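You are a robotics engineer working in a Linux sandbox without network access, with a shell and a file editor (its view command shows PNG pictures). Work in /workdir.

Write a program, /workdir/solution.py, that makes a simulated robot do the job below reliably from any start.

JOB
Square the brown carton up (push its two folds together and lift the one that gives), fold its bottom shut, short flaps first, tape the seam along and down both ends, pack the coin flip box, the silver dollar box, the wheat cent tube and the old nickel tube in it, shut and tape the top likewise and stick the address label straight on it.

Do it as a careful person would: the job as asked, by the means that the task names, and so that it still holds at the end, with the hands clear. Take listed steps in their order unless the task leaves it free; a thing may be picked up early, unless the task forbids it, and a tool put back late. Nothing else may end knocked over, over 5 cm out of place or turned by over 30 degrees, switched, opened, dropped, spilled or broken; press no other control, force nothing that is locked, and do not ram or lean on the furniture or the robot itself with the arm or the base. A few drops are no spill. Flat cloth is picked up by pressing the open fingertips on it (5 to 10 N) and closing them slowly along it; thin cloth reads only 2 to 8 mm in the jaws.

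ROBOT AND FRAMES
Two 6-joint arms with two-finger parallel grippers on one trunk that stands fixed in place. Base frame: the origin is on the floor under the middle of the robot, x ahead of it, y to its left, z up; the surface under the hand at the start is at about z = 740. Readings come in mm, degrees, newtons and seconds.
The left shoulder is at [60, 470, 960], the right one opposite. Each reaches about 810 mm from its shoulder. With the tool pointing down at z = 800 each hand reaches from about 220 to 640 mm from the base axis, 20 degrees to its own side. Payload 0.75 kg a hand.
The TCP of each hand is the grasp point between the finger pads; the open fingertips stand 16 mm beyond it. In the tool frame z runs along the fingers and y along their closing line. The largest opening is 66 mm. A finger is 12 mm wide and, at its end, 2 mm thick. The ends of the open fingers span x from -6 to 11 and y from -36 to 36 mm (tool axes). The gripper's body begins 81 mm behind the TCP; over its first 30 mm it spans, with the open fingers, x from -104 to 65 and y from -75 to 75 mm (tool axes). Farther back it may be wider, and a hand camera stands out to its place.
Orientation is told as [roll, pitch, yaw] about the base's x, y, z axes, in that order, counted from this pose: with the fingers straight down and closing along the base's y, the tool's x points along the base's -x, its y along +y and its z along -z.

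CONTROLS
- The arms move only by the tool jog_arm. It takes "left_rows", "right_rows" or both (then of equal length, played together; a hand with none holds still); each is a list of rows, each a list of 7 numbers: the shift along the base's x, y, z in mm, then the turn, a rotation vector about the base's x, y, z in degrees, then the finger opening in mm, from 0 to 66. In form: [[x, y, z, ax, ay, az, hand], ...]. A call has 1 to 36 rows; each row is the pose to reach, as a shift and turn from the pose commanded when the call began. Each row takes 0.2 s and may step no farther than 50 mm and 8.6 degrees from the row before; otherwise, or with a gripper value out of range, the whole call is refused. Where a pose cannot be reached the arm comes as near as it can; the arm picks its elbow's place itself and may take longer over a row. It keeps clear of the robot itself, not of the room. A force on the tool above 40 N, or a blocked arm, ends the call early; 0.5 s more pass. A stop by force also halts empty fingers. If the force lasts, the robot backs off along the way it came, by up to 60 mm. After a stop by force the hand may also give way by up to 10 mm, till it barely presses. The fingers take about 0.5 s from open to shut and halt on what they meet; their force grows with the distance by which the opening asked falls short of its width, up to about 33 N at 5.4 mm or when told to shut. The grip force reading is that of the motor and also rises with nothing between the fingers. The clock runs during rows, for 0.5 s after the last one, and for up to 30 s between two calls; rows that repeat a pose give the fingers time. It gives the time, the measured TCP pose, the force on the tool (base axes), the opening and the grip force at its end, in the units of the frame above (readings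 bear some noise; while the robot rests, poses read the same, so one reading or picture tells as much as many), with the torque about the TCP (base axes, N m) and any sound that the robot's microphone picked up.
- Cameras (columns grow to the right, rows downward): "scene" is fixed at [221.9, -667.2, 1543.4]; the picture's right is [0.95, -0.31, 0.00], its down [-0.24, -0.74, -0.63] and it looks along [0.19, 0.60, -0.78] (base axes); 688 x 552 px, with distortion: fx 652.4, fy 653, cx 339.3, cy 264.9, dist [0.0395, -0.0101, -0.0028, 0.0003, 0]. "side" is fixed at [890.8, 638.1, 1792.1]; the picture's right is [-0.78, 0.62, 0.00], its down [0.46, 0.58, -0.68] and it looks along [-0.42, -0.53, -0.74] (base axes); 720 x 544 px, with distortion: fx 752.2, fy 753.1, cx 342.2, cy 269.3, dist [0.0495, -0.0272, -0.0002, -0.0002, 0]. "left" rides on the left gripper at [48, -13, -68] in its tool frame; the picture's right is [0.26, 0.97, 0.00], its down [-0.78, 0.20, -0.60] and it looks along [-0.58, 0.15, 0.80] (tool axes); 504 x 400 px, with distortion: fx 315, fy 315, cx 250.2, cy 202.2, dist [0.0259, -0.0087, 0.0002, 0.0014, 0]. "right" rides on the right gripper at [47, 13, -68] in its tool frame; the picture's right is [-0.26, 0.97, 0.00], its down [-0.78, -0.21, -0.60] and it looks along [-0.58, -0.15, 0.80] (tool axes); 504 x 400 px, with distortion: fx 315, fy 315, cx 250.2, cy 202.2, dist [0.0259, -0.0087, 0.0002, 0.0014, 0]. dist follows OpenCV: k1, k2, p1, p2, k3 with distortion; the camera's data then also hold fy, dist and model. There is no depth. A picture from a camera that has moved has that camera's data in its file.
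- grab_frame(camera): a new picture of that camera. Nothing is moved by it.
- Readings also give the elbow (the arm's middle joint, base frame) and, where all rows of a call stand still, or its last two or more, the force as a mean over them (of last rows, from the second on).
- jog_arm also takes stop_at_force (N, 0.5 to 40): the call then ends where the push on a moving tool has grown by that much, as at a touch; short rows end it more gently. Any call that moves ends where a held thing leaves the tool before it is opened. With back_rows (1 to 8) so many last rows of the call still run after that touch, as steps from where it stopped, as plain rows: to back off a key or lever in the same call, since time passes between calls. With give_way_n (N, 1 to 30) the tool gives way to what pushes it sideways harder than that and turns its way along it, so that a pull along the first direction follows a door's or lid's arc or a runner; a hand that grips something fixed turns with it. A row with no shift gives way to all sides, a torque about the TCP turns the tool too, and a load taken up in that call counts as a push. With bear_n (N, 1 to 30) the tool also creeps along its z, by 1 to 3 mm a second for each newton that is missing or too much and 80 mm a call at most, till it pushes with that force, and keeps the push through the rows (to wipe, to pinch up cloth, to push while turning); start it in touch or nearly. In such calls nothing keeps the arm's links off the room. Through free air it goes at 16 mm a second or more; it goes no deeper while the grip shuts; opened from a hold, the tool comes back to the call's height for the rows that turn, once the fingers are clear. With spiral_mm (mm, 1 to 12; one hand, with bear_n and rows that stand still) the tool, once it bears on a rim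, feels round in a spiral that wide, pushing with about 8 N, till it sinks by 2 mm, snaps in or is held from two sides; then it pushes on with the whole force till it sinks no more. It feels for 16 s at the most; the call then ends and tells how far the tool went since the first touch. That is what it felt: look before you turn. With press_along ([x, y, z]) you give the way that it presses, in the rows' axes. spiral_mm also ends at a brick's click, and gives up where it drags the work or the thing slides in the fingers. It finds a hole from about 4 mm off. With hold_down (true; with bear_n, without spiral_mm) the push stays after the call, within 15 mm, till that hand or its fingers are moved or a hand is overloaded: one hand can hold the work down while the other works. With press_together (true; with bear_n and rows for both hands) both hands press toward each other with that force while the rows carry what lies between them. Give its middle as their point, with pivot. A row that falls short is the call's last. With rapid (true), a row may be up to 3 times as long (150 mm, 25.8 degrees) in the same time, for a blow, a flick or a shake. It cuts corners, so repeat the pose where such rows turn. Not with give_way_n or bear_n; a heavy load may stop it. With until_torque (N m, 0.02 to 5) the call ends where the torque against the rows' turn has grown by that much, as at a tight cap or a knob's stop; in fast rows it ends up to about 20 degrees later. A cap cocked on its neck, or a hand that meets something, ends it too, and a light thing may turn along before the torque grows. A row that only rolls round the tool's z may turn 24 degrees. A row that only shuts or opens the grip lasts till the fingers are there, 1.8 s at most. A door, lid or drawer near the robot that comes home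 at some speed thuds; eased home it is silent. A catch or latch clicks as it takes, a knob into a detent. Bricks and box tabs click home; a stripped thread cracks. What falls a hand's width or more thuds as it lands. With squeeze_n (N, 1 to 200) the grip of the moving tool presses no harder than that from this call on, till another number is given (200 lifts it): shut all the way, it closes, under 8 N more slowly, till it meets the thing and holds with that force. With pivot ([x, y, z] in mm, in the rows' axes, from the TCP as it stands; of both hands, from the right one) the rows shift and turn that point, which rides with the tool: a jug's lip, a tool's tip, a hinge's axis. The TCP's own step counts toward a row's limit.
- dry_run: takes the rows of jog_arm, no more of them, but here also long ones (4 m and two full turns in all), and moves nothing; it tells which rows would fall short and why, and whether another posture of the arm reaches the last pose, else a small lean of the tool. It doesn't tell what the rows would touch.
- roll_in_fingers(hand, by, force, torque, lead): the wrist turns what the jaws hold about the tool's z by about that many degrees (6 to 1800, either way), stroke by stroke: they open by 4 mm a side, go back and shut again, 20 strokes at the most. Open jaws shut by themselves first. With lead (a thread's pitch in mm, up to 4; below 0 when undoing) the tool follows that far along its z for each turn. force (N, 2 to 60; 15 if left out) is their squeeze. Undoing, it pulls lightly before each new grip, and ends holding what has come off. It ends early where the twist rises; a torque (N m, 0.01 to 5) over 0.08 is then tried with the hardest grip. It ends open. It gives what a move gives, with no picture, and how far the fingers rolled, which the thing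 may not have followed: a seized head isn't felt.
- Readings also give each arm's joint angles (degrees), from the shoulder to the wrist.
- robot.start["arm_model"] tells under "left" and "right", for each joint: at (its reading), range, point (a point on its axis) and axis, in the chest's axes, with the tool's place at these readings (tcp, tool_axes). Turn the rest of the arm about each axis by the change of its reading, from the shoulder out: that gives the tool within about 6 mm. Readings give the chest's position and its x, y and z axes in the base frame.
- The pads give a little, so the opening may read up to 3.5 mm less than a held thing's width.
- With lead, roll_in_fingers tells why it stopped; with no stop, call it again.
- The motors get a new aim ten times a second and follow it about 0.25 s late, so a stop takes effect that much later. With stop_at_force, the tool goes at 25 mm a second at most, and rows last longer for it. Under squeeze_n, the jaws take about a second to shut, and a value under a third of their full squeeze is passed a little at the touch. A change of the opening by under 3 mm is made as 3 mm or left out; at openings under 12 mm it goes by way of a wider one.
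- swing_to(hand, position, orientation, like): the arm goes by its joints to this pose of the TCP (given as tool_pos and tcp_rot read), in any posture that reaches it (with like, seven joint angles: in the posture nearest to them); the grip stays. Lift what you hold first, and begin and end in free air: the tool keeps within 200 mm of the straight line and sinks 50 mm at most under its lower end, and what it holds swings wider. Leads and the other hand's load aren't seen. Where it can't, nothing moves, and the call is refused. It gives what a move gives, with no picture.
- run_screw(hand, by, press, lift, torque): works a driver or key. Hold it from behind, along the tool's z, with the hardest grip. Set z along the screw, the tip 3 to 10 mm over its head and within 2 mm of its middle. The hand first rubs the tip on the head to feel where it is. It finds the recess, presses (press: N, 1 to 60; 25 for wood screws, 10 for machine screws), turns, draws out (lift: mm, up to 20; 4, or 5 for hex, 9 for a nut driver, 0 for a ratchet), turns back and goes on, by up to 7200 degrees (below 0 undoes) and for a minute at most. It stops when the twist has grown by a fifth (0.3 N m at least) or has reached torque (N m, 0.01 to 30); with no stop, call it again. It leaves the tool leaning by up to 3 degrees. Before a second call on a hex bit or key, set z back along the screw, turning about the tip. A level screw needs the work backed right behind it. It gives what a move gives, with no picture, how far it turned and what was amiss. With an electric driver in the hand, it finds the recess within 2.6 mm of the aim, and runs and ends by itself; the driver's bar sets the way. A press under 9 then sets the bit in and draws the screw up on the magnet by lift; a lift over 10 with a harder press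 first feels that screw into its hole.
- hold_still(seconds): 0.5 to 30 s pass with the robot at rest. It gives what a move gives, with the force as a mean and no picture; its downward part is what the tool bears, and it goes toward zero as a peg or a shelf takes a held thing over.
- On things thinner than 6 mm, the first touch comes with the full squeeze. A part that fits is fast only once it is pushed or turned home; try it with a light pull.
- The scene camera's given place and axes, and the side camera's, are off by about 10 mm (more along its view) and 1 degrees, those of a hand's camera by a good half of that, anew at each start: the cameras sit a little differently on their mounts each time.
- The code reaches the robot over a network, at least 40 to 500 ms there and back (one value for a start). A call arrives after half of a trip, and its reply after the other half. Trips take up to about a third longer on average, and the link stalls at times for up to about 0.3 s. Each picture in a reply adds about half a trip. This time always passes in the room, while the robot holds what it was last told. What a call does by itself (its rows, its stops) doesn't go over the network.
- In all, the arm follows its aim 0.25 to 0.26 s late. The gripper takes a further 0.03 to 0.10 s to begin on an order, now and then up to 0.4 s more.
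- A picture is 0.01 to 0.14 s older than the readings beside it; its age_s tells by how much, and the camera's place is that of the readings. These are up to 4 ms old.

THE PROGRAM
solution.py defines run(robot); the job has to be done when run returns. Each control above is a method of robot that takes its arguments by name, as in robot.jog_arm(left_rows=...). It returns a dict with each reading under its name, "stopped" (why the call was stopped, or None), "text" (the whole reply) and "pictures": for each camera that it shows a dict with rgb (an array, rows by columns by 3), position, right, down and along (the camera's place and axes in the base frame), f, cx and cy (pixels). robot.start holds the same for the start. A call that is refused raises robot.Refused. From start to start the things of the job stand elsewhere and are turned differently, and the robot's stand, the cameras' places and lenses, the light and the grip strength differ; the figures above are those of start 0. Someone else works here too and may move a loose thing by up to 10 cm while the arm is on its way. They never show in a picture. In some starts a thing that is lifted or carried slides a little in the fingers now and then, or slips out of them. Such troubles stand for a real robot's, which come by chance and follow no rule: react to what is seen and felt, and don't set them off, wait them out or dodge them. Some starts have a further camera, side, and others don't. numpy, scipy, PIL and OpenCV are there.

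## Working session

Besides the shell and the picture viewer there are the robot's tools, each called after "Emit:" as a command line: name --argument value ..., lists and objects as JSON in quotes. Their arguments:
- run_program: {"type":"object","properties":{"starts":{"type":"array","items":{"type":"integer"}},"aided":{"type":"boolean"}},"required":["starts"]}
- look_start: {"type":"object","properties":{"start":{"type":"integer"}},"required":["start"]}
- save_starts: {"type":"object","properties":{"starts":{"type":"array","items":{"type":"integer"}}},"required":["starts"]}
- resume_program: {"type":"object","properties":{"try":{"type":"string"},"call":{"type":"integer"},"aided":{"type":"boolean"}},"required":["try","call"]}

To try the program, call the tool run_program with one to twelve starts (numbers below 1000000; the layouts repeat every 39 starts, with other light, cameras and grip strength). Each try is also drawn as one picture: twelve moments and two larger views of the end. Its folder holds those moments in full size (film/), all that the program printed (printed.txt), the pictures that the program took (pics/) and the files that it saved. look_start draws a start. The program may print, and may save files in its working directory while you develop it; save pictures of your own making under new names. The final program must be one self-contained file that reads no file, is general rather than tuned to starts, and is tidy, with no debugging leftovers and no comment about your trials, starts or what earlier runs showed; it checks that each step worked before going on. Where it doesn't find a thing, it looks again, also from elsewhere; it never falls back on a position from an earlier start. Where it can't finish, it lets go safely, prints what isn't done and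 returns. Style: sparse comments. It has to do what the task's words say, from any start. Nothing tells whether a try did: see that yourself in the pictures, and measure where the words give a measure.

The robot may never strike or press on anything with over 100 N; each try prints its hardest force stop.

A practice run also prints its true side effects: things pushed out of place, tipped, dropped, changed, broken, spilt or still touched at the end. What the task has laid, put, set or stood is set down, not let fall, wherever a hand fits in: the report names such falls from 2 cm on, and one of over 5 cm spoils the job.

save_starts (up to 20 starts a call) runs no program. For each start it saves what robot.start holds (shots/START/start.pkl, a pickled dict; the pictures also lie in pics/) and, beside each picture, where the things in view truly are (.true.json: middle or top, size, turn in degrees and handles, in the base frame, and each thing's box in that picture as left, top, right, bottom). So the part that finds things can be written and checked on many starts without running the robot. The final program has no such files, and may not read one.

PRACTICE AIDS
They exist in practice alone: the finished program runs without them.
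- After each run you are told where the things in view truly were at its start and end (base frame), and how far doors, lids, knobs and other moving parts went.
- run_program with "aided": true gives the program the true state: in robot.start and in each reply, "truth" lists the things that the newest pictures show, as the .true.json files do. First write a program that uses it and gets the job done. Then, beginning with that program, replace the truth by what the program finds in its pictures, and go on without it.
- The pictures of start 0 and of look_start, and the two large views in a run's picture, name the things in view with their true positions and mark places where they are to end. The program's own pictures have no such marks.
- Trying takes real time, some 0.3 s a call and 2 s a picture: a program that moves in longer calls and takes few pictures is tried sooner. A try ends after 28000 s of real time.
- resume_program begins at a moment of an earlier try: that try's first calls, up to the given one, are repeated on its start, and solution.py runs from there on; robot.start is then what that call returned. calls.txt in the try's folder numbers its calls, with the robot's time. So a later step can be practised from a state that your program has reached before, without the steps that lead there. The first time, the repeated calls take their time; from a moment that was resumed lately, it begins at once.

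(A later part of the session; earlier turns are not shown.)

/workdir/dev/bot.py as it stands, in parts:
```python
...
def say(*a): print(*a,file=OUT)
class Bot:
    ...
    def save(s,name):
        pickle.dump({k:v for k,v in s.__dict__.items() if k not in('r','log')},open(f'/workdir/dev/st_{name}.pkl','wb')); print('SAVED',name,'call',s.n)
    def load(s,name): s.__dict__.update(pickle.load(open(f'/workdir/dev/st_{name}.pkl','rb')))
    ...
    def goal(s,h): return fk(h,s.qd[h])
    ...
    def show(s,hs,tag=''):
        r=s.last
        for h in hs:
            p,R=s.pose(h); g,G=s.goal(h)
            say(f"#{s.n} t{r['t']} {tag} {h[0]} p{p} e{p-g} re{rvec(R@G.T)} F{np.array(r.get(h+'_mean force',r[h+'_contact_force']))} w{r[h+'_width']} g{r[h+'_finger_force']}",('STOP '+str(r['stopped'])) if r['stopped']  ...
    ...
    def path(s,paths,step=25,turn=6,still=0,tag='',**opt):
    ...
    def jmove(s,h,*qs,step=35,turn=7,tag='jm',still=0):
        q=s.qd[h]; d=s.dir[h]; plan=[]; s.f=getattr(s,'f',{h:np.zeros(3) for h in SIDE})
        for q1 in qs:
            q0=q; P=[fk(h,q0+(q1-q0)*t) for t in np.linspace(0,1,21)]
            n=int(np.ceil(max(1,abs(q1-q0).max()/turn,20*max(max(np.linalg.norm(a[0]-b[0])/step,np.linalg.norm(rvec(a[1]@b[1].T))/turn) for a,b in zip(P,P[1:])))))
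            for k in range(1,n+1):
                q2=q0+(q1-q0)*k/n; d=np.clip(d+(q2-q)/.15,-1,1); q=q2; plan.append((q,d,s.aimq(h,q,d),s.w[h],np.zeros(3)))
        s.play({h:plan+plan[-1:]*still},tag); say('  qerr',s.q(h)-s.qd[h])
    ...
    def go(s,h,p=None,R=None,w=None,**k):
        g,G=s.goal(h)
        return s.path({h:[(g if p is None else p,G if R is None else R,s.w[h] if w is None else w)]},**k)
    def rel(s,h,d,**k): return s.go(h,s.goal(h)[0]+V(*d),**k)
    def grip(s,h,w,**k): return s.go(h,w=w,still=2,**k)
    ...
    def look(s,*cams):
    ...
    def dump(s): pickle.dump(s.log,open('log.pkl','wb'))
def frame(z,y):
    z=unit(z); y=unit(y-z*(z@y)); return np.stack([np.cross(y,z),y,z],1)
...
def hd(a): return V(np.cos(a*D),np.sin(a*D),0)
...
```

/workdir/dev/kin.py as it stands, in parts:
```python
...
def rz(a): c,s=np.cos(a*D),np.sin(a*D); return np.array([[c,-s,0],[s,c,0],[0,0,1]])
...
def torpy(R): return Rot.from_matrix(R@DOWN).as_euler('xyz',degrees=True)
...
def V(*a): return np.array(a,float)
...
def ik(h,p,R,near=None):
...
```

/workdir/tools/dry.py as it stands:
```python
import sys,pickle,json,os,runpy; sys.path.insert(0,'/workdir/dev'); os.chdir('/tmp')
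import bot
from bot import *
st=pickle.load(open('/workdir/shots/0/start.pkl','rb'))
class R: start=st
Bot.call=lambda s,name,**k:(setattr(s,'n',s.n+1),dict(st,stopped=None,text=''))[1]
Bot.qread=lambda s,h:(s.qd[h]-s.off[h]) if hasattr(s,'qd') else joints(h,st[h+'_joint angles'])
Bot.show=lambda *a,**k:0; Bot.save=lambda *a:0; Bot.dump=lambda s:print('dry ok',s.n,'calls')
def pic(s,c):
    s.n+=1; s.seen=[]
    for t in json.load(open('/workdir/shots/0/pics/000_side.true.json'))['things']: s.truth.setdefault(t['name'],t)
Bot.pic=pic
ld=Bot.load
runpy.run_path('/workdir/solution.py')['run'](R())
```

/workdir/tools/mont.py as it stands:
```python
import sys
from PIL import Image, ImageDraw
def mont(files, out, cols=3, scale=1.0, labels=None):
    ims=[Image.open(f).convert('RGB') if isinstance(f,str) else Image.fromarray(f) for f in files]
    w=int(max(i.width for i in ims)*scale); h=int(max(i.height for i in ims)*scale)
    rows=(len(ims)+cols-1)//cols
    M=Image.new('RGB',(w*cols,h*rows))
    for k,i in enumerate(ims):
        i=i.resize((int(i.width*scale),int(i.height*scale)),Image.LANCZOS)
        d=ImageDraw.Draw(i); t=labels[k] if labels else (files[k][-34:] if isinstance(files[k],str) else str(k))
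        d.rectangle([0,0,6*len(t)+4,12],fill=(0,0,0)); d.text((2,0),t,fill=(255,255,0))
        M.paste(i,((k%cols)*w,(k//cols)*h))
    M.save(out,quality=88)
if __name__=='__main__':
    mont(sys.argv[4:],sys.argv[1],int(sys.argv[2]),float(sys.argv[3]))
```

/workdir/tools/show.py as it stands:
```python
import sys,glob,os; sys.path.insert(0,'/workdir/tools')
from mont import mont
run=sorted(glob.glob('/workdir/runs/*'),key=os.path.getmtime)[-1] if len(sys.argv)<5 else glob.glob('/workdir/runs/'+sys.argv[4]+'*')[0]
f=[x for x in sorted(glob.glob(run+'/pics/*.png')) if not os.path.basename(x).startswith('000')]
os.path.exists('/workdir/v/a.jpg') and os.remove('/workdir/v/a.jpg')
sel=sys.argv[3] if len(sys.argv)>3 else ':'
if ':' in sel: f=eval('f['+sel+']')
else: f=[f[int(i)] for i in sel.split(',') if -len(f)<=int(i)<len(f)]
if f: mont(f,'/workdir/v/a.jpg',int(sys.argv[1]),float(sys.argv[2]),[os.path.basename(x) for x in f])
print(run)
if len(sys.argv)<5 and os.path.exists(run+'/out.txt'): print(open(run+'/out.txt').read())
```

```bash
cd /workdir; cat tools/lay.py; python3 tools/lay.py; ls -la v | head -30; python3 - <<'E'
import json
d=json.load(open('/workdir/shots/0/pics/000_side.true.json'))
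for t in d['things']: print({k:v for k,v in t.items() if k!='box'})
E
```

```text
import json,glob,numpy as np,cv2
def things(s):
    T={}
    for f in glob.glob(f'/workdir/shots/{s}/pics/*.true.json'):
        for t in json.load(open(f))['things']: T[t['name']]=t
    if 'brown carton' not in T and 'brown carton back wall' in T:
        t=T['brown carton back wall']; c=np.array(t['centre']); p=np.array(t['pivot']); a=p-c; a[2]=0; a/=np.linalg.norm(a)
        T['brown carton']=dict(centre=list(c-150*a),yaw=float(np.degrees(np.arctan2(a[1],a[0]))))
    return T
if __name__=='__main__':
    ims=[]
    for s in range(39):
        T=things(s); im=np.full((170,250,3),255,np.uint8); P=lambda p:(int(110-p[1]/6),int(165-(p[0]-0)/6))
        def rect(c,sx,sy,yaw,col):
            a=np.array([np.cos(np.radians(yaw)),np.sin(np.radians(yaw))]); b=np.array([-a[1],a[0]]); c=np.array(c[:2])
            cv2.polylines(im,[np.array([P(c+a*i*sx/2+b*j*sy/2) for i,j in((1,1),(1,-1),(-1,-1),(-1,1))])],True,col,1,cv2.LINE_AA)
        for y in(470,-470): cv2.circle(im,P((60,y)),100,(220,220,220)); cv2.circle(im,P((60,y)),3,(0,0,0))
        for n,col in(('goods board',(0,140,0)),('label feeder',(0,0,0)),('red tape gun',(0,0,255)),('carton leaflet',(255,0,0))):
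            if n in T: t=T[n]; rect(t['centre'],*t['size'][:2],t['yaw'],col)
        t=T['brown carton']; a=np.array([np.cos(np.radians(t['yaw'])),np.sin(np.radians(t['yaw']))]); rect(np.array(t['centre'][:2])+75*a,370,246,t['yaw'],(0,100,180))
        cv2.putText(im,str(s),(2,14),0,.5,(0,0,0)); im[-1]=0; im[:,-1]=0; ims.append(im)
    ims+=[ims[0]*0]*3
    cv2.imwrite('/workdir/v/a.jpg',np.vstack([np.hstack(ims[i:i+6]) for i in range(0,42,6)]))
    print([ (s,things(s)['carton leaflet']['size']) for s in range(39) if 'carton leaflet' in things(s)][:3])
[]
total 500
drwxr-xr-x 2 agent agent   4096 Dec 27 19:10 .
drwxr-xr-x 9 agent agent   4096 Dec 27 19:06 ..
-rw-r--r-- 1 agent agent 256936 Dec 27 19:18 a.jpg
-rw-r--r-- 1 agent agent 242869 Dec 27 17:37 b.jpg
{'name': 'brown carton', 'centre': [442.0, -169.0, 742.0], 'size': [220.0, 96.0, 4.0], 'yaw': -94.0, 'tilt': 0, 'foot_top_z': [740.0, 743.0]}
{'name': 'coin flip box', 'centre': [390.0, 138.0, 768.0], 'size': [70.0, 54.0, 40.0], 'yaw': -101.0, 'tilt': 0, 'foot_top_z': [748.0, 788.0]}
{'name': 'brown carton inside', 'top': [400.0, -166.0, 818.0], 'size': [208.0, 138.0], 'yaw': -94.0}
{'name': 'silver dollar box', 'centre': [300.0, 156.0, 761.0], 'size': [54.0, 54.0, 26.0], 'yaw': -101.0, 'tilt': 0, 'foot_top_z': [748.0, 774.0]}
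{'name': 'wheat cent tube', 'centre': [376.0, 288.0, 762.0], 'size': [28.0, 85.0, 28.0], 'yaw': -101.0, 'tilt': 0, 'foot_top_z': [748.0, 776.0]}
{'name': 'old nickel tube', 'centre': [364.0, 229.0, 762.0], 'size': [28.0, 85.0, 28.0], 'yaw': -101.0, 'tilt': 0, 'foot_top_z': [748.0, 776.0]}
{'name': 'address label', 'centre': [564.0, 96.0, 815.0], 'size': [76.0, 114.0, 0.0], 'yaw': -111.0, 'tilt': 0, 'foot_top_z': [814.0, 816.0]}
{'name': 'goods board', 'centre': [360.0, 207.0, 744.0], 'size': [220.0, 170.0, 8.0], 'yaw': -101.0, 'tilt': 0, 'foot_top_z': [740.0, 748.0]}
{'name': 'brown carton left bottom flap', 'centre': [362.0, -129.0, 748.0], 'handles': [[331.0, -151.0, 749.0]], 'moves': 'turns', 'axis': [-0.06, -1.0, 0.03], 'pivot': [400.0, -131.0, 748.0], 'now': 0.0, 'shut_open': [90.0, 0.0]}
{'name': 'brown carton front bottom flap', 'centre': [356.0, -164.0, 742.0], 'handles': [[328.0, -126.0, 742.0]], 'moves': 'turns', 'axis': [0.06, 1.0, 0.0], 'pivot': [394.0, -166.0, 742.0], 'now': 0.0, 'shut_open': [90.0, 0.0]}
{'name': 'brown carton left wall', 'centre': [444.0, -134.0, 748.0], 'moves': 'turns', 'axis': [-1.0, 0.06, 0.0], 'pivot': [440.0, -209.0, 749.0], 'now': 2.0, 'shut_open': [90.0, 0.0]}
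{'name': 'brown carton back bottom flap', 'centre': [347.0, -313.0, 751.0], 'handles': [[315.0, -347.0, 751.0]], 'moves': 'turns', 'axis': [-0.06, -1.0, 0.0], 'pivot': [385.0, -316.0, 751.0], 'now': 0.0, 'shut_open': [90.0, 0.0]}
{'name': 'brown carton back wall', 'centre': [433.0, -319.0, 751.0], 'moves': 'turns', 'axis': [-1.0, 0.06, 0.0], 'pivot': [426.0, -428.0, 749.0], 'now': 178.0, 'shut_open': [90.0, 0.0]}
{'name': 'label feeder', 'centre': [588.0, 87.0, 777.0], 'size': [120.0, 118.0, 75.0], 'yaw': -111.0, 'tilt': 0, 'foot_top_z': [740.0, 815.0]}
{'name': 'brown carton left top flap', 'centre': [526.0, -139.0, 748.0], 'handles': [[556.0, -141.0, 748.0]], 'moves': 'turns', 'axis': [0.06, 1.0, -0.03], 'pivot': [488.0, -137.0, 748.0], 'now': 0.0, 'shut_open': [90.0, 0.0]}
{'name': 'brown carton right bottom flap', 'centre': [348.0, -349.0, 744.0], 'handles': [[320.0, -323.0, 744.0]], 'moves': 'turns', 'axis': [0.06, 1.0, -0.03], 'pivot': [387.0, -351.0, 744.0], 'now': -0.0, 'shut_open': [90.0, 0.0]}
```

View /workdir/v/a.jpg

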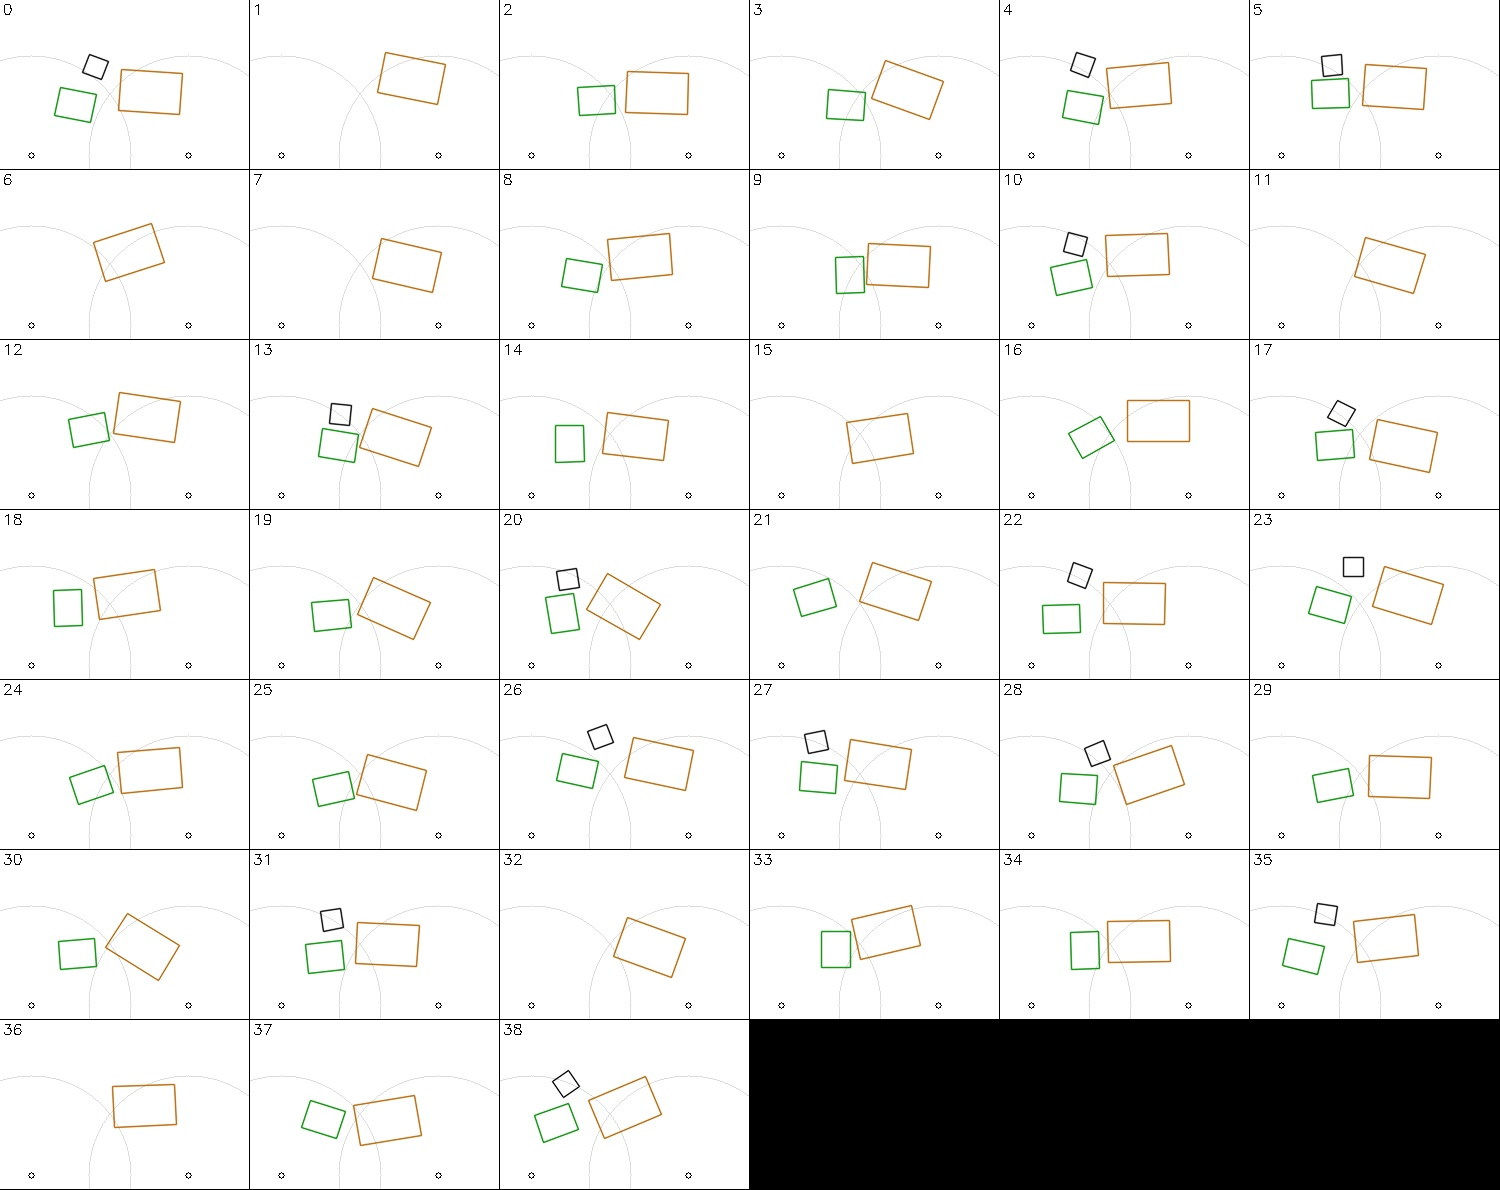

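```bash
cd /workdir; cat > dev/fold.py <<'E'
from bot import *
TIP=V(-5,0,16)
END={'left':1,'right':-1}
def boxframe(b):
    b.look('side','scene'); t=b.truth['brown carton']; e=hd(t['yaw']); f=V(*t['centre']); 
    th=[180-b.truth[n]['now'] if 'back' in n else b.truth[n]['now'] for n in b.seen if n.endswith('wall')][0]
    C=f+75*hd(t['yaw']+th); C[2]=f[2]+48
    return C,e,th
def out(C,e,h): return e*END[h]
def corner(C,e,h,s,T=0,tilt=45,back=0,r=45,inn=30):
    """pinch pose on the long flap at side s (+1: left of e) at the hand's end"""
    o=e*END[h]; m=np.cross(Z,e)*s; f=Z*np.cos(T*D)-m*np.sin(T*D)
    z=-o*np.sin(tilt*D)-f*np.cos(tilt*D); R=frame(z,np.cross(f,-o))
    return C+75*m+(110-inn)*o+r*f-back*z,R
def pushpose(C,e,h,T,r=48,tilt=45,lat=0,M=.42,n=None):
    o=e*END[h]; n=-o if n is None else n; H=C+110*o-4*Z+lat*np.cross(Z,n); f=lambda T:Z*np.cos(T*D)+n*np.sin(T*D)
    R=frame(-o*np.sin(tilt*D)-Z*np.cos(tilt*D),np.cross(Z,-o))
    return H+r*f(T)-1.75*f(T+90)-R@TIP,R,0,np.clip(T/20,0,1)*M*1000/r*f(T+90)
E
cat > solution.py <<'E'
import sys; sys.path.insert(0,'/workdir/dev')
from fold import *
def run(robot):
    b=Bot(robot,0); b.load('d0'); b.last=robot.start; b.verbose=False
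    C=V(423,-117,912); e=hd(150); m=hd(228); g,G=b.goal('right'); say(g,torpy(G))
    P=C+75*m+52*Z; b.path({'right':[(P+60*Z,G,40),(P,G,40)]}); b.grip('right',0)
    C=V(400,-150,912); e=hd(125); m=hd(125+78); P2=C+75*m+52*Z
    b.path({'right':[(P+10*Z,G,0,.9*Z),(P2+10*Z,rz(-25)@G,0,.9*Z),(P2,rz(-25)@G,0)]},step=10,turn=4,still=1); b.look('side')
    Cb=C+75*m-75*np.cross(Z,e)
    p,R=corner(Cb,e,'left',1,back=80); b.jmove('left',ik('left',p+60*Z,R))
    b.grip('right',40); b.rel('right',(0,0,80))
    p,R=pushpose(C,e,'right',-25)[:2]; b.path({'right':[(V(440,-270,1050),b.goal('right')[1],0)]}); b.jmove('right',ik('right',p+90*Z,R))
    b.path({'left':[(*corner(Cb,e,'left',1,back=80),40),(*corner(Cb,e,'left',1),40)]},still=1); b.grip('left',0); b.look('side')
    b.path({'right':[pushpose(C,e,'right',-25)]})
    for Ts in(range(-10,31,5),range(35,61,5),range(65,91,5),range(95,116,5)):
        P=[pushpose(Cb*.5+C*.5,e,'right',T) for T in Ts]
        b.path({'right':P,'left':[(*corner(Cb,e,'left',1),0,-x[3]*V(1,1,0)-4*Z) for x in P]},still=2); b.show(['right','left']); b.look('side')
    p,R=pushpose(C,e,'right',85)[:2]; b.path({'right':[(p,R,0),(p+70*Z-70*e,R,0)],'left':[(*corner(Cb,e,'left',1),0)]}); b.look('side','scene')
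    b.save('h'); b.dump()
E
python3 tools/dry.py; cat /tmp/out.txt | tail -5; rm /tmp/out.txt
```

```text
dry ok 83 calls
#74 LOOK 
#76 LOOK 
#78 LOOK 
#80 LOOK 
#83 LOOK 
```

Emit:
resume_program --try "030_start0" --call 59 --aided true

```text
start 0: the program crashed; ended at 115 s after 18 calls; force stops 1, the hardest at 43 N; side effects: swap carton left bottom is still touched; swap carton back bottom is still touched; picture: runs/036_start0/film.png
truly, at the start (base frame, mm): brown carton middle [442.0, -169.0, 742.0], turned -94.0 degrees; coin flip box middle [390.0, 138.0, 768.0], turned -101.0 degrees; brown carton inside top [400.0, -166.0, 818.0], turned -94.0 degrees; silver dollar box middle [300.0, 156.0, 761.0], turned -101.0 degrees; wheat cent tube middle [376.0, 288.0, 762.0], turned -101.0 degrees; old nickel tube middle [364.0, 229.0, 762.0], turned -101.0 degrees; address label middle [564.0, 96.0, 815.0], turned -111.0 degrees; goods board middle [360.0, 207.0, 744.0], turned -101.0 degrees; brown carton left bottom flap middle [362.0, -129.0, 748.0], turned to 0.0 degrees (shut 90.0, open 0.0); brown carton front bottom flap middle [356.0, -164.0, 742.0], turned to 0.0 degrees (shut 90.0, open 0.0); brown carton left wall middle [444.0, -134.0, 748.0], turned to 2.0 degrees (shut 90.0, open 0.0); brown carton back bottom flap middle [347.0, -313.0, 751.0], turned to 0.0 degrees (shut 90.0, open 0.0); brown carton back wall middle [433.0, -319.0, 751.0], turned to 178.0 degrees (shut 90.0, open 0.0); label feeder middle [588.0, 87.0, 777.0], turned -111.0 degrees; brown carton left top flap middle [526.0, -139.0, 748.0], turned to 0.0 degrees (shut 90.0, open 0.0); brown carton right bottom flap middle [348.0, -349.0,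 744.0], turned to -0.0 degrees (shut 90.0, open 0.0)
truly, at the end (base frame, mm): brown carton middle [481.0, -129.0, 864.0], turned 131.0 degrees; coin flip box middle [390.0, 140.0, 768.0], turned -102.0 degrees; silver dollar box middle [300.0, 156.0, 761.0], turned -101.0 degrees; wheat cent tube middle [376.0, 288.0, 762.0], turned -101.0 degrees; old nickel tube middle [364.0, 229.0, 762.0], turned -101.0 degrees; address label middle [564.0, 96.0, 815.0], turned -111.0 degrees; brown carton left bottom flap middle [472.0, -231.0, 922.0], turned to 69.3 degrees (shut 90.0, open 0.0); brown carton right bottom flap middle [348.0, -92.0, 946.0], turned to 2.0 degrees (shut 90.0, open 0.0); brown carton front bottom flap middle [483.0, -127.0, 950.0], turned to -3.1 degrees (shut 90.0, open 0.0); brown carton back bottom flap middle [358.0, -223.0, 950.0], turned to -1.4 degrees (shut 90.0, open 0.0); brown carton right wall middle [347.0, -91.0, 864.0], turned to 86.3 degrees (shut 90.0, open 0.0); brown carton left wall middle [493.0, -260.0, 864.0], turned to 86.3 degrees (shut 90.0, open 0.0); brown carton back wall middle [359.0, -222.0, 864.0], turned to 93.7 degrees (shut 90.0, open 0.0); brown carton right top flap middle [347.0, -91.0, 782.0], turned to -0.0 degrees (shut 90.0, open 0.0); brown carton left top flap middle [493.0, -260.0, 782.0], turned to 0.0 degrees (shut 90.0, open 0.0); brown carton front top flap middle [480.0, -129.0, 778.0], turned to 1.5 degrees (shut 90.0, open 0.0)
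truly, parts that move: brown carton left bottom flap turns from 90 (shut) to 0 (open) degrees: 0 at the start, 0 to 69.7 on the way, 69.3 at the end; brown carton front bottom flap turns from 90 (shut) to 0 (open) degrees: 0 at the start, -3.1 to 0 on the way, -3.1 at the end; brown carton left wall turns from 90 (shut) to 0 (open) degrees: 2 at the start, 2 to 86.8 on the way, 86.3 at the end; brown carton back bottom flap turns from 90 (shut) to 0 (open) degrees: 0 at the start, -1.4 to 0.3 on the way, -1.4 at the end; brown carton back wall turns from 90 (shut) to 0 (open) degrees: 178 at the start, 93.2 to 178 on the way, 93.7 at the end; brown carton left top flap turns from 90 (shut) to 0 (open) degrees: 0 at the start, 0 to 0 on the way, 0 at the end; brown carton right bottom flap turns from 90 (shut) to 0 (open) degrees: -0 at the start, -0 to 2 on the way, 2 at the end; brown carton right wall turns from 90 (shut) to 0 (open) degrees: 78.4 at the start, 78.3 to 86.8 on the way, 86.3 at the end
Traceback (most recent call last):
  File "solution.py", line 17, in run
    b.path({'right':P,'left':[(*corner(Cb,e,'left',1),0,-x[3]*V(1,1,0)-4*Z) for x in P]},still=2); b.show(['right','left']); b.look('side')
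    ~~~~~~^^^^^^^^^^^^^^^^^^^^^^^^^^^^^^^^^^^^^^^^^^^^^^^^^^^^^^^^^^^^^^^^^^^^^^^^^^^^^^^^^^^^^^^
  File "/workdir/dev/bot.py", line 56, in path
    return s.play(plan,tag,**opt)
           ~~~~~~^^^^^^^^^^^^^^^^
  File "/workdir/dev/bot.py", line 79, in play
    if not opt: raise RuntimeError(r['stopped'])
                ^^^^^^^^^^^^^^^^^^^^^^^^^^^^^^^^
RuntimeError: stopped in row 7 (right hand): the force on the tool passed its limit at 43 N (the readings are from after the stop); the commanded pose is now the measured one
```

```bash
cd /workdir; python3 tools/show.py 4 0.5 :
```

```text
/workdir/runs/036_start0
[ 372.5 -175.  1044. ] [  0.   0. -30.]
#63 LOOK brown carton[471, -120, 864] y125 t90, bb=0, bt=0, bw=102, fb=0, lb=0, lw=78, rb=-0, rt=-0, rw=78
  qerr [-0.1 -0.1  0.  -0.2 -0.1 -0. ]
  qerr [ 0.  -0.  -0.   0.1  0.1  0.1]
#71 LOOK brown carton[468, -140, 864] y137 t90, bb=-1, bt=0, bw=101, fb=0, lb=0, lw=79, rb=2, rt=-0, rw=79
#73 t110.7  r p[ 445.2 -212.1  958.9] e[-9.7 14.9  0.7] re[0.6 0.7 2. ] F[8.  0.9 2. ] w0.0 g23.4 
#73 t110.7  l p[ 294.6 -111.6  953.1] e[ 9.5  2.2 -3.9] re[ 0.3 -0.1  0.5] F[-0.9  2.3  0.9] w0.0 g26.0 
#74 LOOK brown carton[477, -128, 864] y132 t90, bb=-1, bw=94, fb=-2, lb=58, lt=0, lw=86, rb=2, rt=-0, rw=86
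#75 t113.2  r p[ 439.5 -206.3  945.6] e[-5.   5.7  4.3] re[0.1 0.5 0.6] F[ 7.1 -1.  13.8] w0.0 g23.3 
#75 t113.2  l p[ 292.3 -113.1  953.5] e[ 7.3  0.7 -3.5] re[-0.  -0.2  0.6] F[-0.3  0.3  1.2] w0.0 g25.5 
#76 LOOK brown carton[476, -127, 864] y132 t90, bb=-1, bw=93, fb=-2, lb=70, lt=0, lw=87, rb=2, rt=-0, rw=87
```

View /workdir/v/a.jpg

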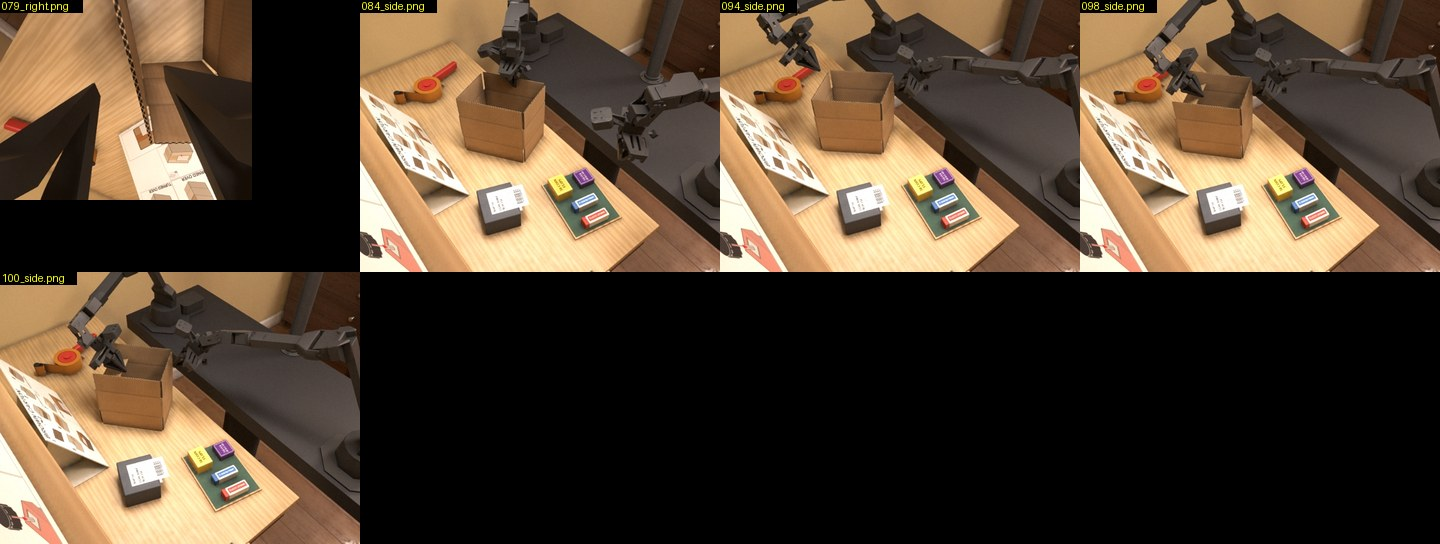

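```bash
cd /workdir; ls runs/036_start0/film; python3 - <<'E'
import cv2,glob,numpy as np
a=cv2.imread('/workdir/runs/036_start0/pics/100_side.png')[60:330,130:460]
b=cv2.imread('/workdir/runs/036_start0/pics/094_side.png')[0:270,130:460]
f=sorted(glob.glob('/workdir/runs/036_start0/film/*'))
c=cv2.imread(f[-1]); print(c.shape)
cv2.imwrite('/workdir/v/a.jpg',np.hstack([cv2.resize(x,None,fx=2,fy=2,interpolation=cv2.INTER_CUBIC) for x in(b,a)]))
cv2.imwrite('/workdir/v/b.jpg',np.hstack([cv2.resize(cv2.imread(x),(660,495)) for x in f[-2:]]))
E
```

```text
00_82s.png
01_82s.png
02_88s.png
03_88s.png
04_93s.png
05_93s.png
06_102s.png
07_102s.png
08_111s.png
09_111s.png
10_115s.png
11_115s.png
(400, 640, 3)
```

View /workdir/v/a.jpg

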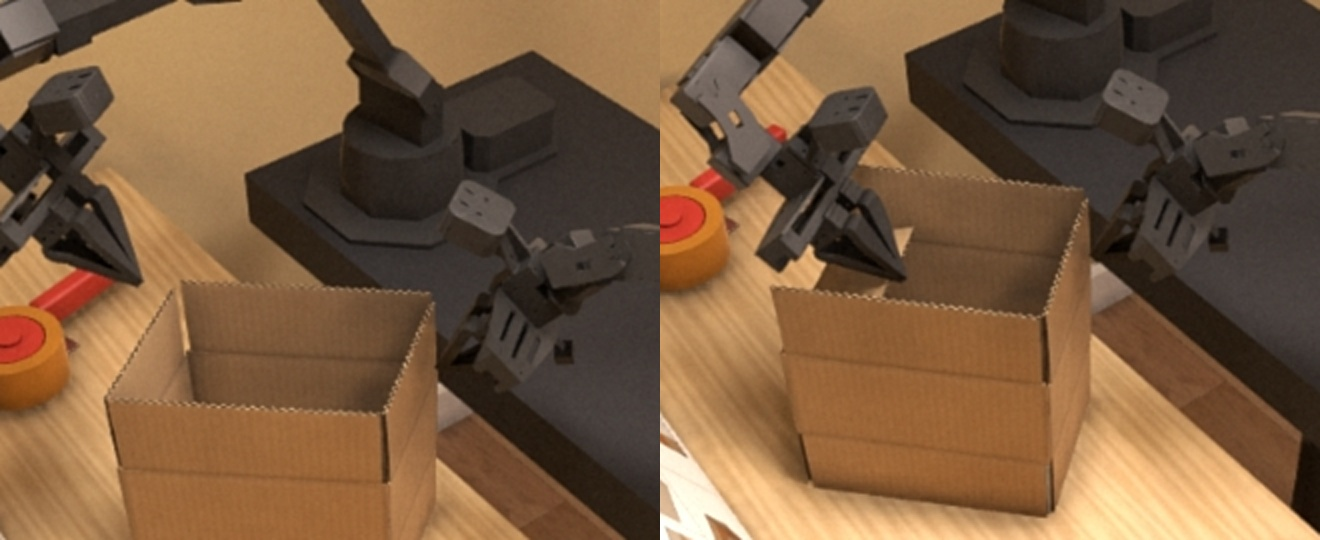

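View /workdir/v/b.jpg

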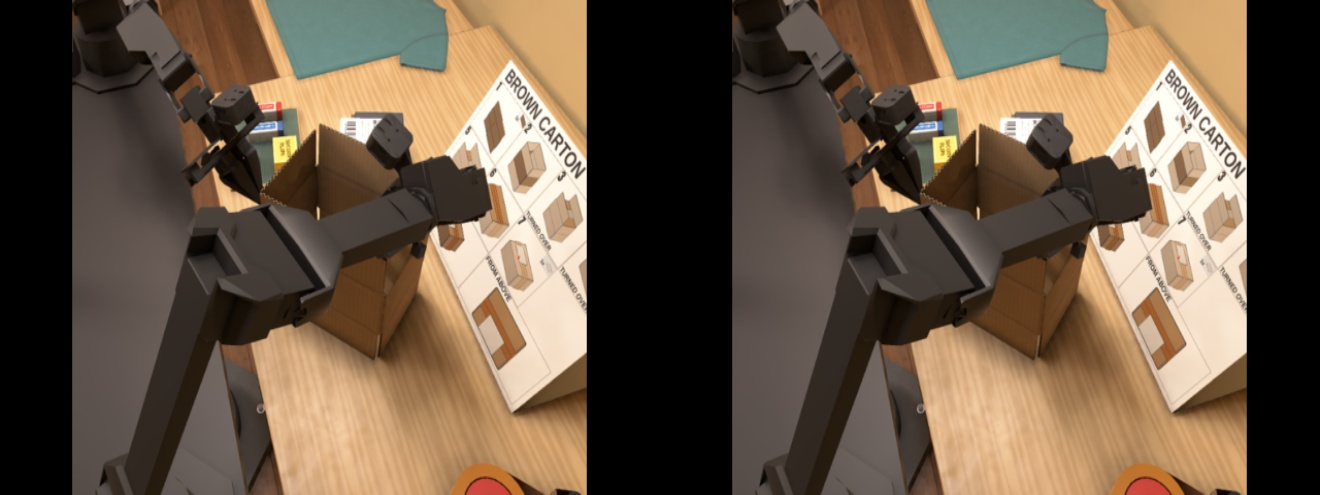

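```bash
cd /workdir; cat > solution.py <<'E'
import sys; sys.path.insert(0,'/workdir/dev')
from fold import *
def hold(b,h,C,e,s,**k):
    p,R=corner(C,e,h,s,back=80,**k); b.jmove(h,ik(h,p+30*Z,R)); b.path({h:[(p,R,40),(*corner(C,e,h,s,**k),40)]},still=1); b.grip(h,0); say('pinch',h,b.last[h+'_width'])
    return corner(C,e,h,s,**k)
def short(b,h,o,H):
    C,e,th=boxframe(b); p,R=pushpose(C,e,h,-25)[:2]; b.grip(h,0); b.jmove(h,ik(h,p+80*Z,R)); b.path({h:[pushpose(C,e,h,-25)]})
    for Ts in(range(-10,31,5),range(35,61,5),range(65,91,5),range(95,116,5)):
        P=[pushpose(C,e,h,T) for T in Ts]
        b.path({h:P,o:[(*H,0,-x[3]*V(1,1,0)-4*Z) for x in P]},still=2); b.show([h,o]); b.look('side')
    p,R=pushpose(C,e,h,85)[:2]; b.path({h:[(p,R,0),(p-100*R[:,2],R,0)],o:[(*H,0)]})
def run(robot):
    b=Bot(robot,0); b.load('d0'); b.last=robot.start; b.verbose=False
    C=V(423,-117,912); e=hd(150); m=hd(228); g,G=b.goal('right')
    P=C+75*m+52*Z; b.path({'right':[(P+60*Z,G,40),(P,G,40)]}); b.grip('right',0)
    C=V(410,-150,912); e=hd(120); m=hd(120+78); P2=C+75*m+52*Z
    b.path({'right':[(P+10*Z,G,0,.9*Z),(P2+10*Z,rz(-30)@G,0,.9*Z),(P2,rz(-30)@G,0)]},step=10,turn=4,still=1)
    b.grip('right',40); b.rel('right',(0,0,80)); b.go('right',V(440,-300,1050))
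    C,e,th=boxframe(b); Cb=C+75*rz(th)@e-75*np.cross(Z,e)
    H=hold(b,'left',Cb,e,1,tilt=35,inn=70,r=50)
    short(b,'right','left',H)
    C,e,th=boxframe(b); H2=hold(b,'right',C,e,-1)
    b.grip('left',40); b.go('left',H[0]-90*H[1][:,2])
    short(b,'left','right',H2); b.look('side','scene')
    b.save('h'); b.dump()
E
sed -i 's/^    b.look(.side.,.scene.); t=b.truth\[.brown carton.\]/    if os.getcwd()=="\/tmp": return V(410,-150,912),hd(120),88\n&/' dev/fold.py; python3 tools/dry.py; rm /tmp/out.txt
```

```text
Traceback (most recent call last):
  File "/workdir/tools/dry.py", line 14, in <module>
    runpy.run_path('/workdir/solution.py')['run'](R())
    ~~~~~~~~~~~~~~~~~~~~~~~~~~~~~~~~~~~~~~~~~~~~~^^^^^
  File "/workdir/solution.py", line 22, in run
    C,e,th=boxframe(b); H2=hold(b,'right',C,e,-1)
                           ~~~~^^^^^^^^^^^^^^^^^^
  File "/workdir/solution.py", line 4, in hold
    p,R=corner(C,e,h,s,back=80,**k); b.jmove(h,ik(h,p+30*Z,R)); b.path({h:[(p,R,40),(*corner(C,e,h,s,**k),40)]},still=1); b.grip(h,0); say('pinch',h,b.last[h+'_width'])
                                     ~~~~~~~^^^^^^^^^^^^^^^^^^
  File "/workdir/dev/bot.py", line 60, in jmove
    q0=q; P=[fk(h,q0+(q1-q0)*t) for t in np.linspace(0,1,21)]
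                      ~~^~~
TypeError: unsupported operand type(s) for -: 'NoneType' and 'float'
```

```bash
cd /workdir; sed -i "s/H2=hold(b,'right',C,e,-1)/H2=hold(b,'right',C,e,1,tilt=30,inn=40)/" solution.py; python3 tools/dry.py; rm /tmp/out.txt
```

```text
dry ok 99 calls
```

Emit:
resume_program --try "030_start0" --call 59 --aided true

```text
start 0: the program ran to its end; ended at 149 s after 48 calls; force stops 0; side effects: swap carton back bottom is still touched; picture: runs/037_start0/film.png
truly, at the start (base frame, mm): brown carton middle [442.0, -169.0, 742.0], turned -94.0 degrees; coin flip box middle [390.0, 138.0, 768.0], turned -101.0 degrees; brown carton inside top [400.0, -166.0, 818.0], turned -94.0 degrees; silver dollar box middle [300.0, 156.0, 761.0], turned -101.0 degrees; wheat cent tube middle [376.0, 288.0, 762.0], turned -101.0 degrees; old nickel tube middle [364.0, 229.0, 762.0], turned -101.0 degrees; address label middle [564.0, 96.0, 815.0], turned -111.0 degrees; goods board middle [360.0, 207.0, 744.0], turned -101.0 degrees; brown carton left bottom flap middle [362.0, -129.0, 748.0], turned to 0.0 degrees (shut 90.0, open 0.0); brown carton front bottom flap middle [356.0, -164.0, 742.0], turned to 0.0 degrees (shut 90.0, open 0.0); brown carton left wall middle [444.0, -134.0, 748.0], turned to 2.0 degrees (shut 90.0, open 0.0); brown carton back bottom flap middle [347.0, -313.0, 751.0], turned to 0.0 degrees (shut 90.0, open 0.0); brown carton back wall middle [433.0, -319.0, 751.0], turned to 178.0 degrees (shut 90.0, open 0.0); label feeder middle [588.0, 87.0, 777.0], turned -111.0 degrees; brown carton left top flap middle [526.0, -139.0, 748.0], turned to 0.0 degrees (shut 90.0, open 0.0); brown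 carton right bottom flap middle [348.0, -349.0, 744.0], turned to -0.0 degrees (shut 90.0, open 0.0)
truly, at the end (base frame, mm): brown carton middle [495.0, -147.0, 864.0], turned 120.0 degrees; coin flip box middle [390.0, 140.0, 768.0], turned -102.0 degrees; brown carton inside top [428.0, -185.0, 906.0], turned 120.0 degrees; silver dollar box middle [300.0, 156.0, 761.0], turned -101.0 degrees; wheat cent tube middle [376.0, 288.0, 762.0], turned -101.0 degrees; old nickel tube middle [364.0, 229.0, 762.0], turned -101.0 degrees; address label middle [564.0, 96.0, 815.0], turned -111.0 degrees; brown carton back bottom flap middle [344.0, -173.0, 950.0], turned to 0.1 degrees (shut 90.0, open 0.0); brown carton right bottom flap middle [365.0, -63.0, 947.0], turned to 1.3 degrees (shut 90.0, open 0.0); brown carton left bottom flap middle [474.0, -257.0, 946.0], turned to 0.5 degrees (shut 90.0, open 0.0); brown carton back wall middle [344.0, -173.0, 864.0], turned to 110.3 degrees (shut 90.0, open 0.0); brown carton left wall middle [474.0, -257.0, 864.0], turned to 69.7 degrees (shut 90.0, open 0.0); brown carton right wall middle [365.0, -62.0, 864.0], turned to 69.7 degrees (shut 90.0, open 0.0); brown carton front bottom flap middle [495.0, -147.0, 951.0], turned to 0.0 degrees (shut 90.0, open 0.0); brown carton back top flap middle [344.0, -173.0, 778.0], turned to -0.8 degrees (shut 90.0, open 0.0); brown carton left top flap middle [474.0, -257.0, 782.0], turned to 0.0 degrees (shut 90.0, open 0.0)
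truly, parts that move: brown carton left bottom flap turns from 90 (shut) to 0 (open) degrees: 0 at the start, 0 to 3.6 on the way, 0.5 at the end; brown carton front bottom flap turns from 90 (shut) to 0 (open) degrees: 0 at the start, 0 to 0 on the way, 0 at the end; brown carton left wall turns from 90 (shut) to 0 (open) degrees: 2 at the start, 2 to 118.1 on the way, 69.7 at the end; brown carton back bottom flap turns from 90 (shut) to 0 (open) degrees: 0 at the start, -0.6 to 0.3 on the way, 0.1 at the end; brown carton back wall turns from 90 (shut) to 0 (open) degrees: 178 at the start, 61.9 to 178 on the way, 110.3 at the end; brown carton left top flap turns from 90 (shut) to 0 (open) degrees: 0 at the start, 0 to 0 on the way, 0 at the end; brown carton right bottom flap turns from 90 (shut) to 0 (open) degrees: -0 at the start, -0 to 2.7 on the way, 1.3 at the end; brown carton right wall turns from 90 (shut) to 0 (open) degrees: 78.4 at the start, 53.4 to 118.1 on the way, 69.7 at the end
SAVED h call 107
```

```bash
cd /workdir; python3 tools/show.py 4 0.5 0:0 | grep -v qerr; python3 tools/crop.py side 100 0 480 340 0.9 4; cat tools/crop.py
```

```text
/workdir/runs/037_start0
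#67 LOOK brown carton[485, -126, 864] y120 t90, bb=0, bt=-0, bw=102, fb=0, lb=0, lt=0, lw=78, rb=-0, rw=78
pinch left 2.4
#72 LOOK brown carton[488, -126, 864] y119 t90, bb=-0, bt=-0, bw=101, fb=0, lb=0, lw=79, rb=-0, rt=-0, rw=79
#76 t113.8  r p[ 456.1 -224.2  955. ] e[-10.   14.   -3.2] re[0.1 0.7 1.8] F[ 8.6  0.9 -0.5] w0.0 g23.5 
#76 t113.8  l p[ 323.9 -141.3  963.3] e[ 1.3 -2.6  1.3] re[-0.6 -0.3  0.2] F[-3.9  7.1  4.8] w2.4 g33.0 
#77 LOOK brown carton[443, -59, 864] y119 t90, bb=-0, bt=-0, bw=69, fb=0, lb=4, lt=0, lw=111, rb=-0, rw=111
#78 t116.2  r p[ 450.8 -217.6  933.1] e[-6.5  4.7 -8.2] re[-0.5  1.1  1. ] F[ 2.7 -0.8  1.9] w0.0 g23.2 
#78 t116.2  l p[ 323.7 -141.5  963.6] e[ 1.  -2.8  1.6] re[-0.8 -0.1  0. ] F[-1.6  1.6  7.1] w2.4 g33.3 
#79 LOOK brown carton[427, -48, 864] y119 t90, bb=-0, bt=-0, bw=62, fb=0, lb=3, lt=0, lw=118, rb=-0, rt=-0, rw=118
#80 t118.6  r p[ 451.3 -218.7  909. ] e[-2.5 -2.8 -8.5] re[-0.8  0.6  0.4] F[1.6 0.  2. ] w0.0 g23.1 
#80 t118.6  l p[ 323.1 -141.7  963.6] e[ 0.4 -3.   1.6] re[-0.7 -0.2  0.1] F[ 0.9 -2.9  7.9] w2.4 g32.9 
#81 LOOK brown carton[427, -49, 864] y119 t90, bb=-0, bt=0, bw=62, fb=0, ft=1, lb=2, lt=0, lw=118, rb=-0, rw=118
#82 t120.8  r p[ 459.  -233.   887.8] e[  3.5 -13.8  -9.2] re[-1.   0.7 -0.8] F[-0.5 -0.4  1.6] w0.0 g23.6 
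#82 t120.8  l p[ 322.9 -141.5  963.6] e[ 0.2 -2.8  1.6] re[-0.7 -0.3 -0.1] F[-0.3  1.7  5.2] w2.4 g33.0 
#83 LOOK brown carton[451, -67, 864] y119 t90, bb=-1, bt=0, bw=74, fb=0, lb=2, lt=0, lw=106, rb=-0, rw=106
#86 LOOK brown carton[477, -102, 864] y119 t90, bb=-0, bt=0, bw=90, fb=0, lb=2, lw=90, rb=-0, rt=-0, rw=90
pinch right 2.4
#93 LOOK brown carton[482, -104, 864] y120 t90, bb=-0, bt=-2, bw=93, fb=0, lb=0, lt=0, lw=87, rb=-0, rw=87
#97 t139.7  l p[366.  -49.3 953. ] e[ 1.9  0.5 -5.2] re[0.2 0.2 0.4] F[-2.9  5.7 -0.4] w0.0 g23.5 
#97 t139.7  r p[ 372.2 -225.8  957.7] e[-7.3  9.5  0.7] re[0.4 0.4 1.2] F[ 2.5 -2.5  7.6] w2.4 g32.5 
#98 LOOK brown carton[490, -148, 864] y121 t90, bb=-0, bt=-1, bw=114, fb=0, lb=0, lw=66, rb=3, rt=-0, rw=66
#99 t142.1  l p[374.9 -62.7 928.5] e[  1.6   2.8 -12.8] re[1.  0.5 0.3] F[-3.   5.7  0.3] w0.0 g23.4 
#99 t142.1  r p[ 371.9 -226.4  957.7] e[-7.6  8.9  0.7] re[0.4 0.6 1.2] F[ 0.9 -0.2  8.6] w2.4 g33.4 
#100 LOOK brown carton[490, -172, 864] y121 t90, bb=-0, bt=-0, bw=123, fb=0, lb=0, lt=0, lw=57, rb=2, rt=-0, rw=57
#101 t144.5  l p[377.9 -70.8 918.5] e[1.  1.  0.9] re[-0.  -0.1 -0. ] F[-2.2  3.7 13.5] w0.0 g23.2 
#101 t144.5  r p[ 373.9 -228.7  957.6] e[-5.6  6.6  0.6] re[0.6 0.3 0.9] F[-1.1  1.6  8. ] w2.4 g32.7 
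#102 LOOK brown carton[492, -183, 864] y121 t90, bb=-0, bt=-1, bw=127, fb=0, lb=0, lw=53, rb=2, rt=-0, rw=53
#103 t146.7  l p[373.5 -61.2 878.1] e[ -1.6   7.3 -19. ] re[1.8 1.2 0.2] F[-1.   2.4 14.2] w0.0 g23.7 
#103 t146.7  r p[ 377.5 -232.8  957.8] e[-2.   2.6  0.8] re[0.6 0.2 0. ] F[-0.   3.7 10.2] w2.4 g33.1 
#104 LOOK brown carton[497, -172, 864] y120 t90, bb=-0, bt=-1, bw=120, fb=0, lb=0, lw=60, rb=2, rt=-0, rw=60
#107 LOOK brown carton[495, -147, 864] y120 t90, bb=0, bt=-1, bw=110, fb=0, lb=0, lt=0, lw=70, rb=1, rw=70

import sys,glob,os,cv2,numpy as np
# crop.py cam x0 y0 x1 y1 scale cols [slice] [run]
cam=sys.argv[1]; x0,y0,x1,y1=map(int,sys.argv[2:6]); sc=float(sys.argv[6]); cols=int(sys.argv[7])
run=sorted(glob.glob('/workdir/runs/*'),key=os.path.getmtime)[-1] if len(sys.argv)<10 else glob.glob('/workdir/runs/'+sys.argv[9]+'*')[0]
os.path.exists('/workdir/v/a.jpg') and os.remove('/workdir/v/a.jpg')
f=[x for x in sorted(glob.glob(run+f'/pics/*_{cam}.png'),key=lambda x:int(os.path.basename(x).split('_')[0])) if not os.path.basename(x).startswith('000')]
sel=sys.argv[8] if len(sys.argv)>8 else ':'
f=eval('f['+sel+']') if ':' in sel else [f[int(i)] for i in sel.split(',') if -len(f)<=int(i)<len(f)]
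ims=[]
for x in f:
    im=cv2.resize(cv2.imread(x)[y0:y1,x0:x1],None,fx=sc,fy=sc,interpolation=cv2.INTER_CUBIC if sc>1 else cv2.INTER_AREA); cv2.putText(im,os.path.basename(x)[:-4],(2,12),0,.45,(0,255,255),1); ims.append(im)
while len(ims)%cols: ims.append(ims[0]*0)
cv2.imwrite('/workdir/v/a.jpg',np.vstack([np.hstack(ims[i:i+cols]) for i in range(0,len(ims),cols)]))
```

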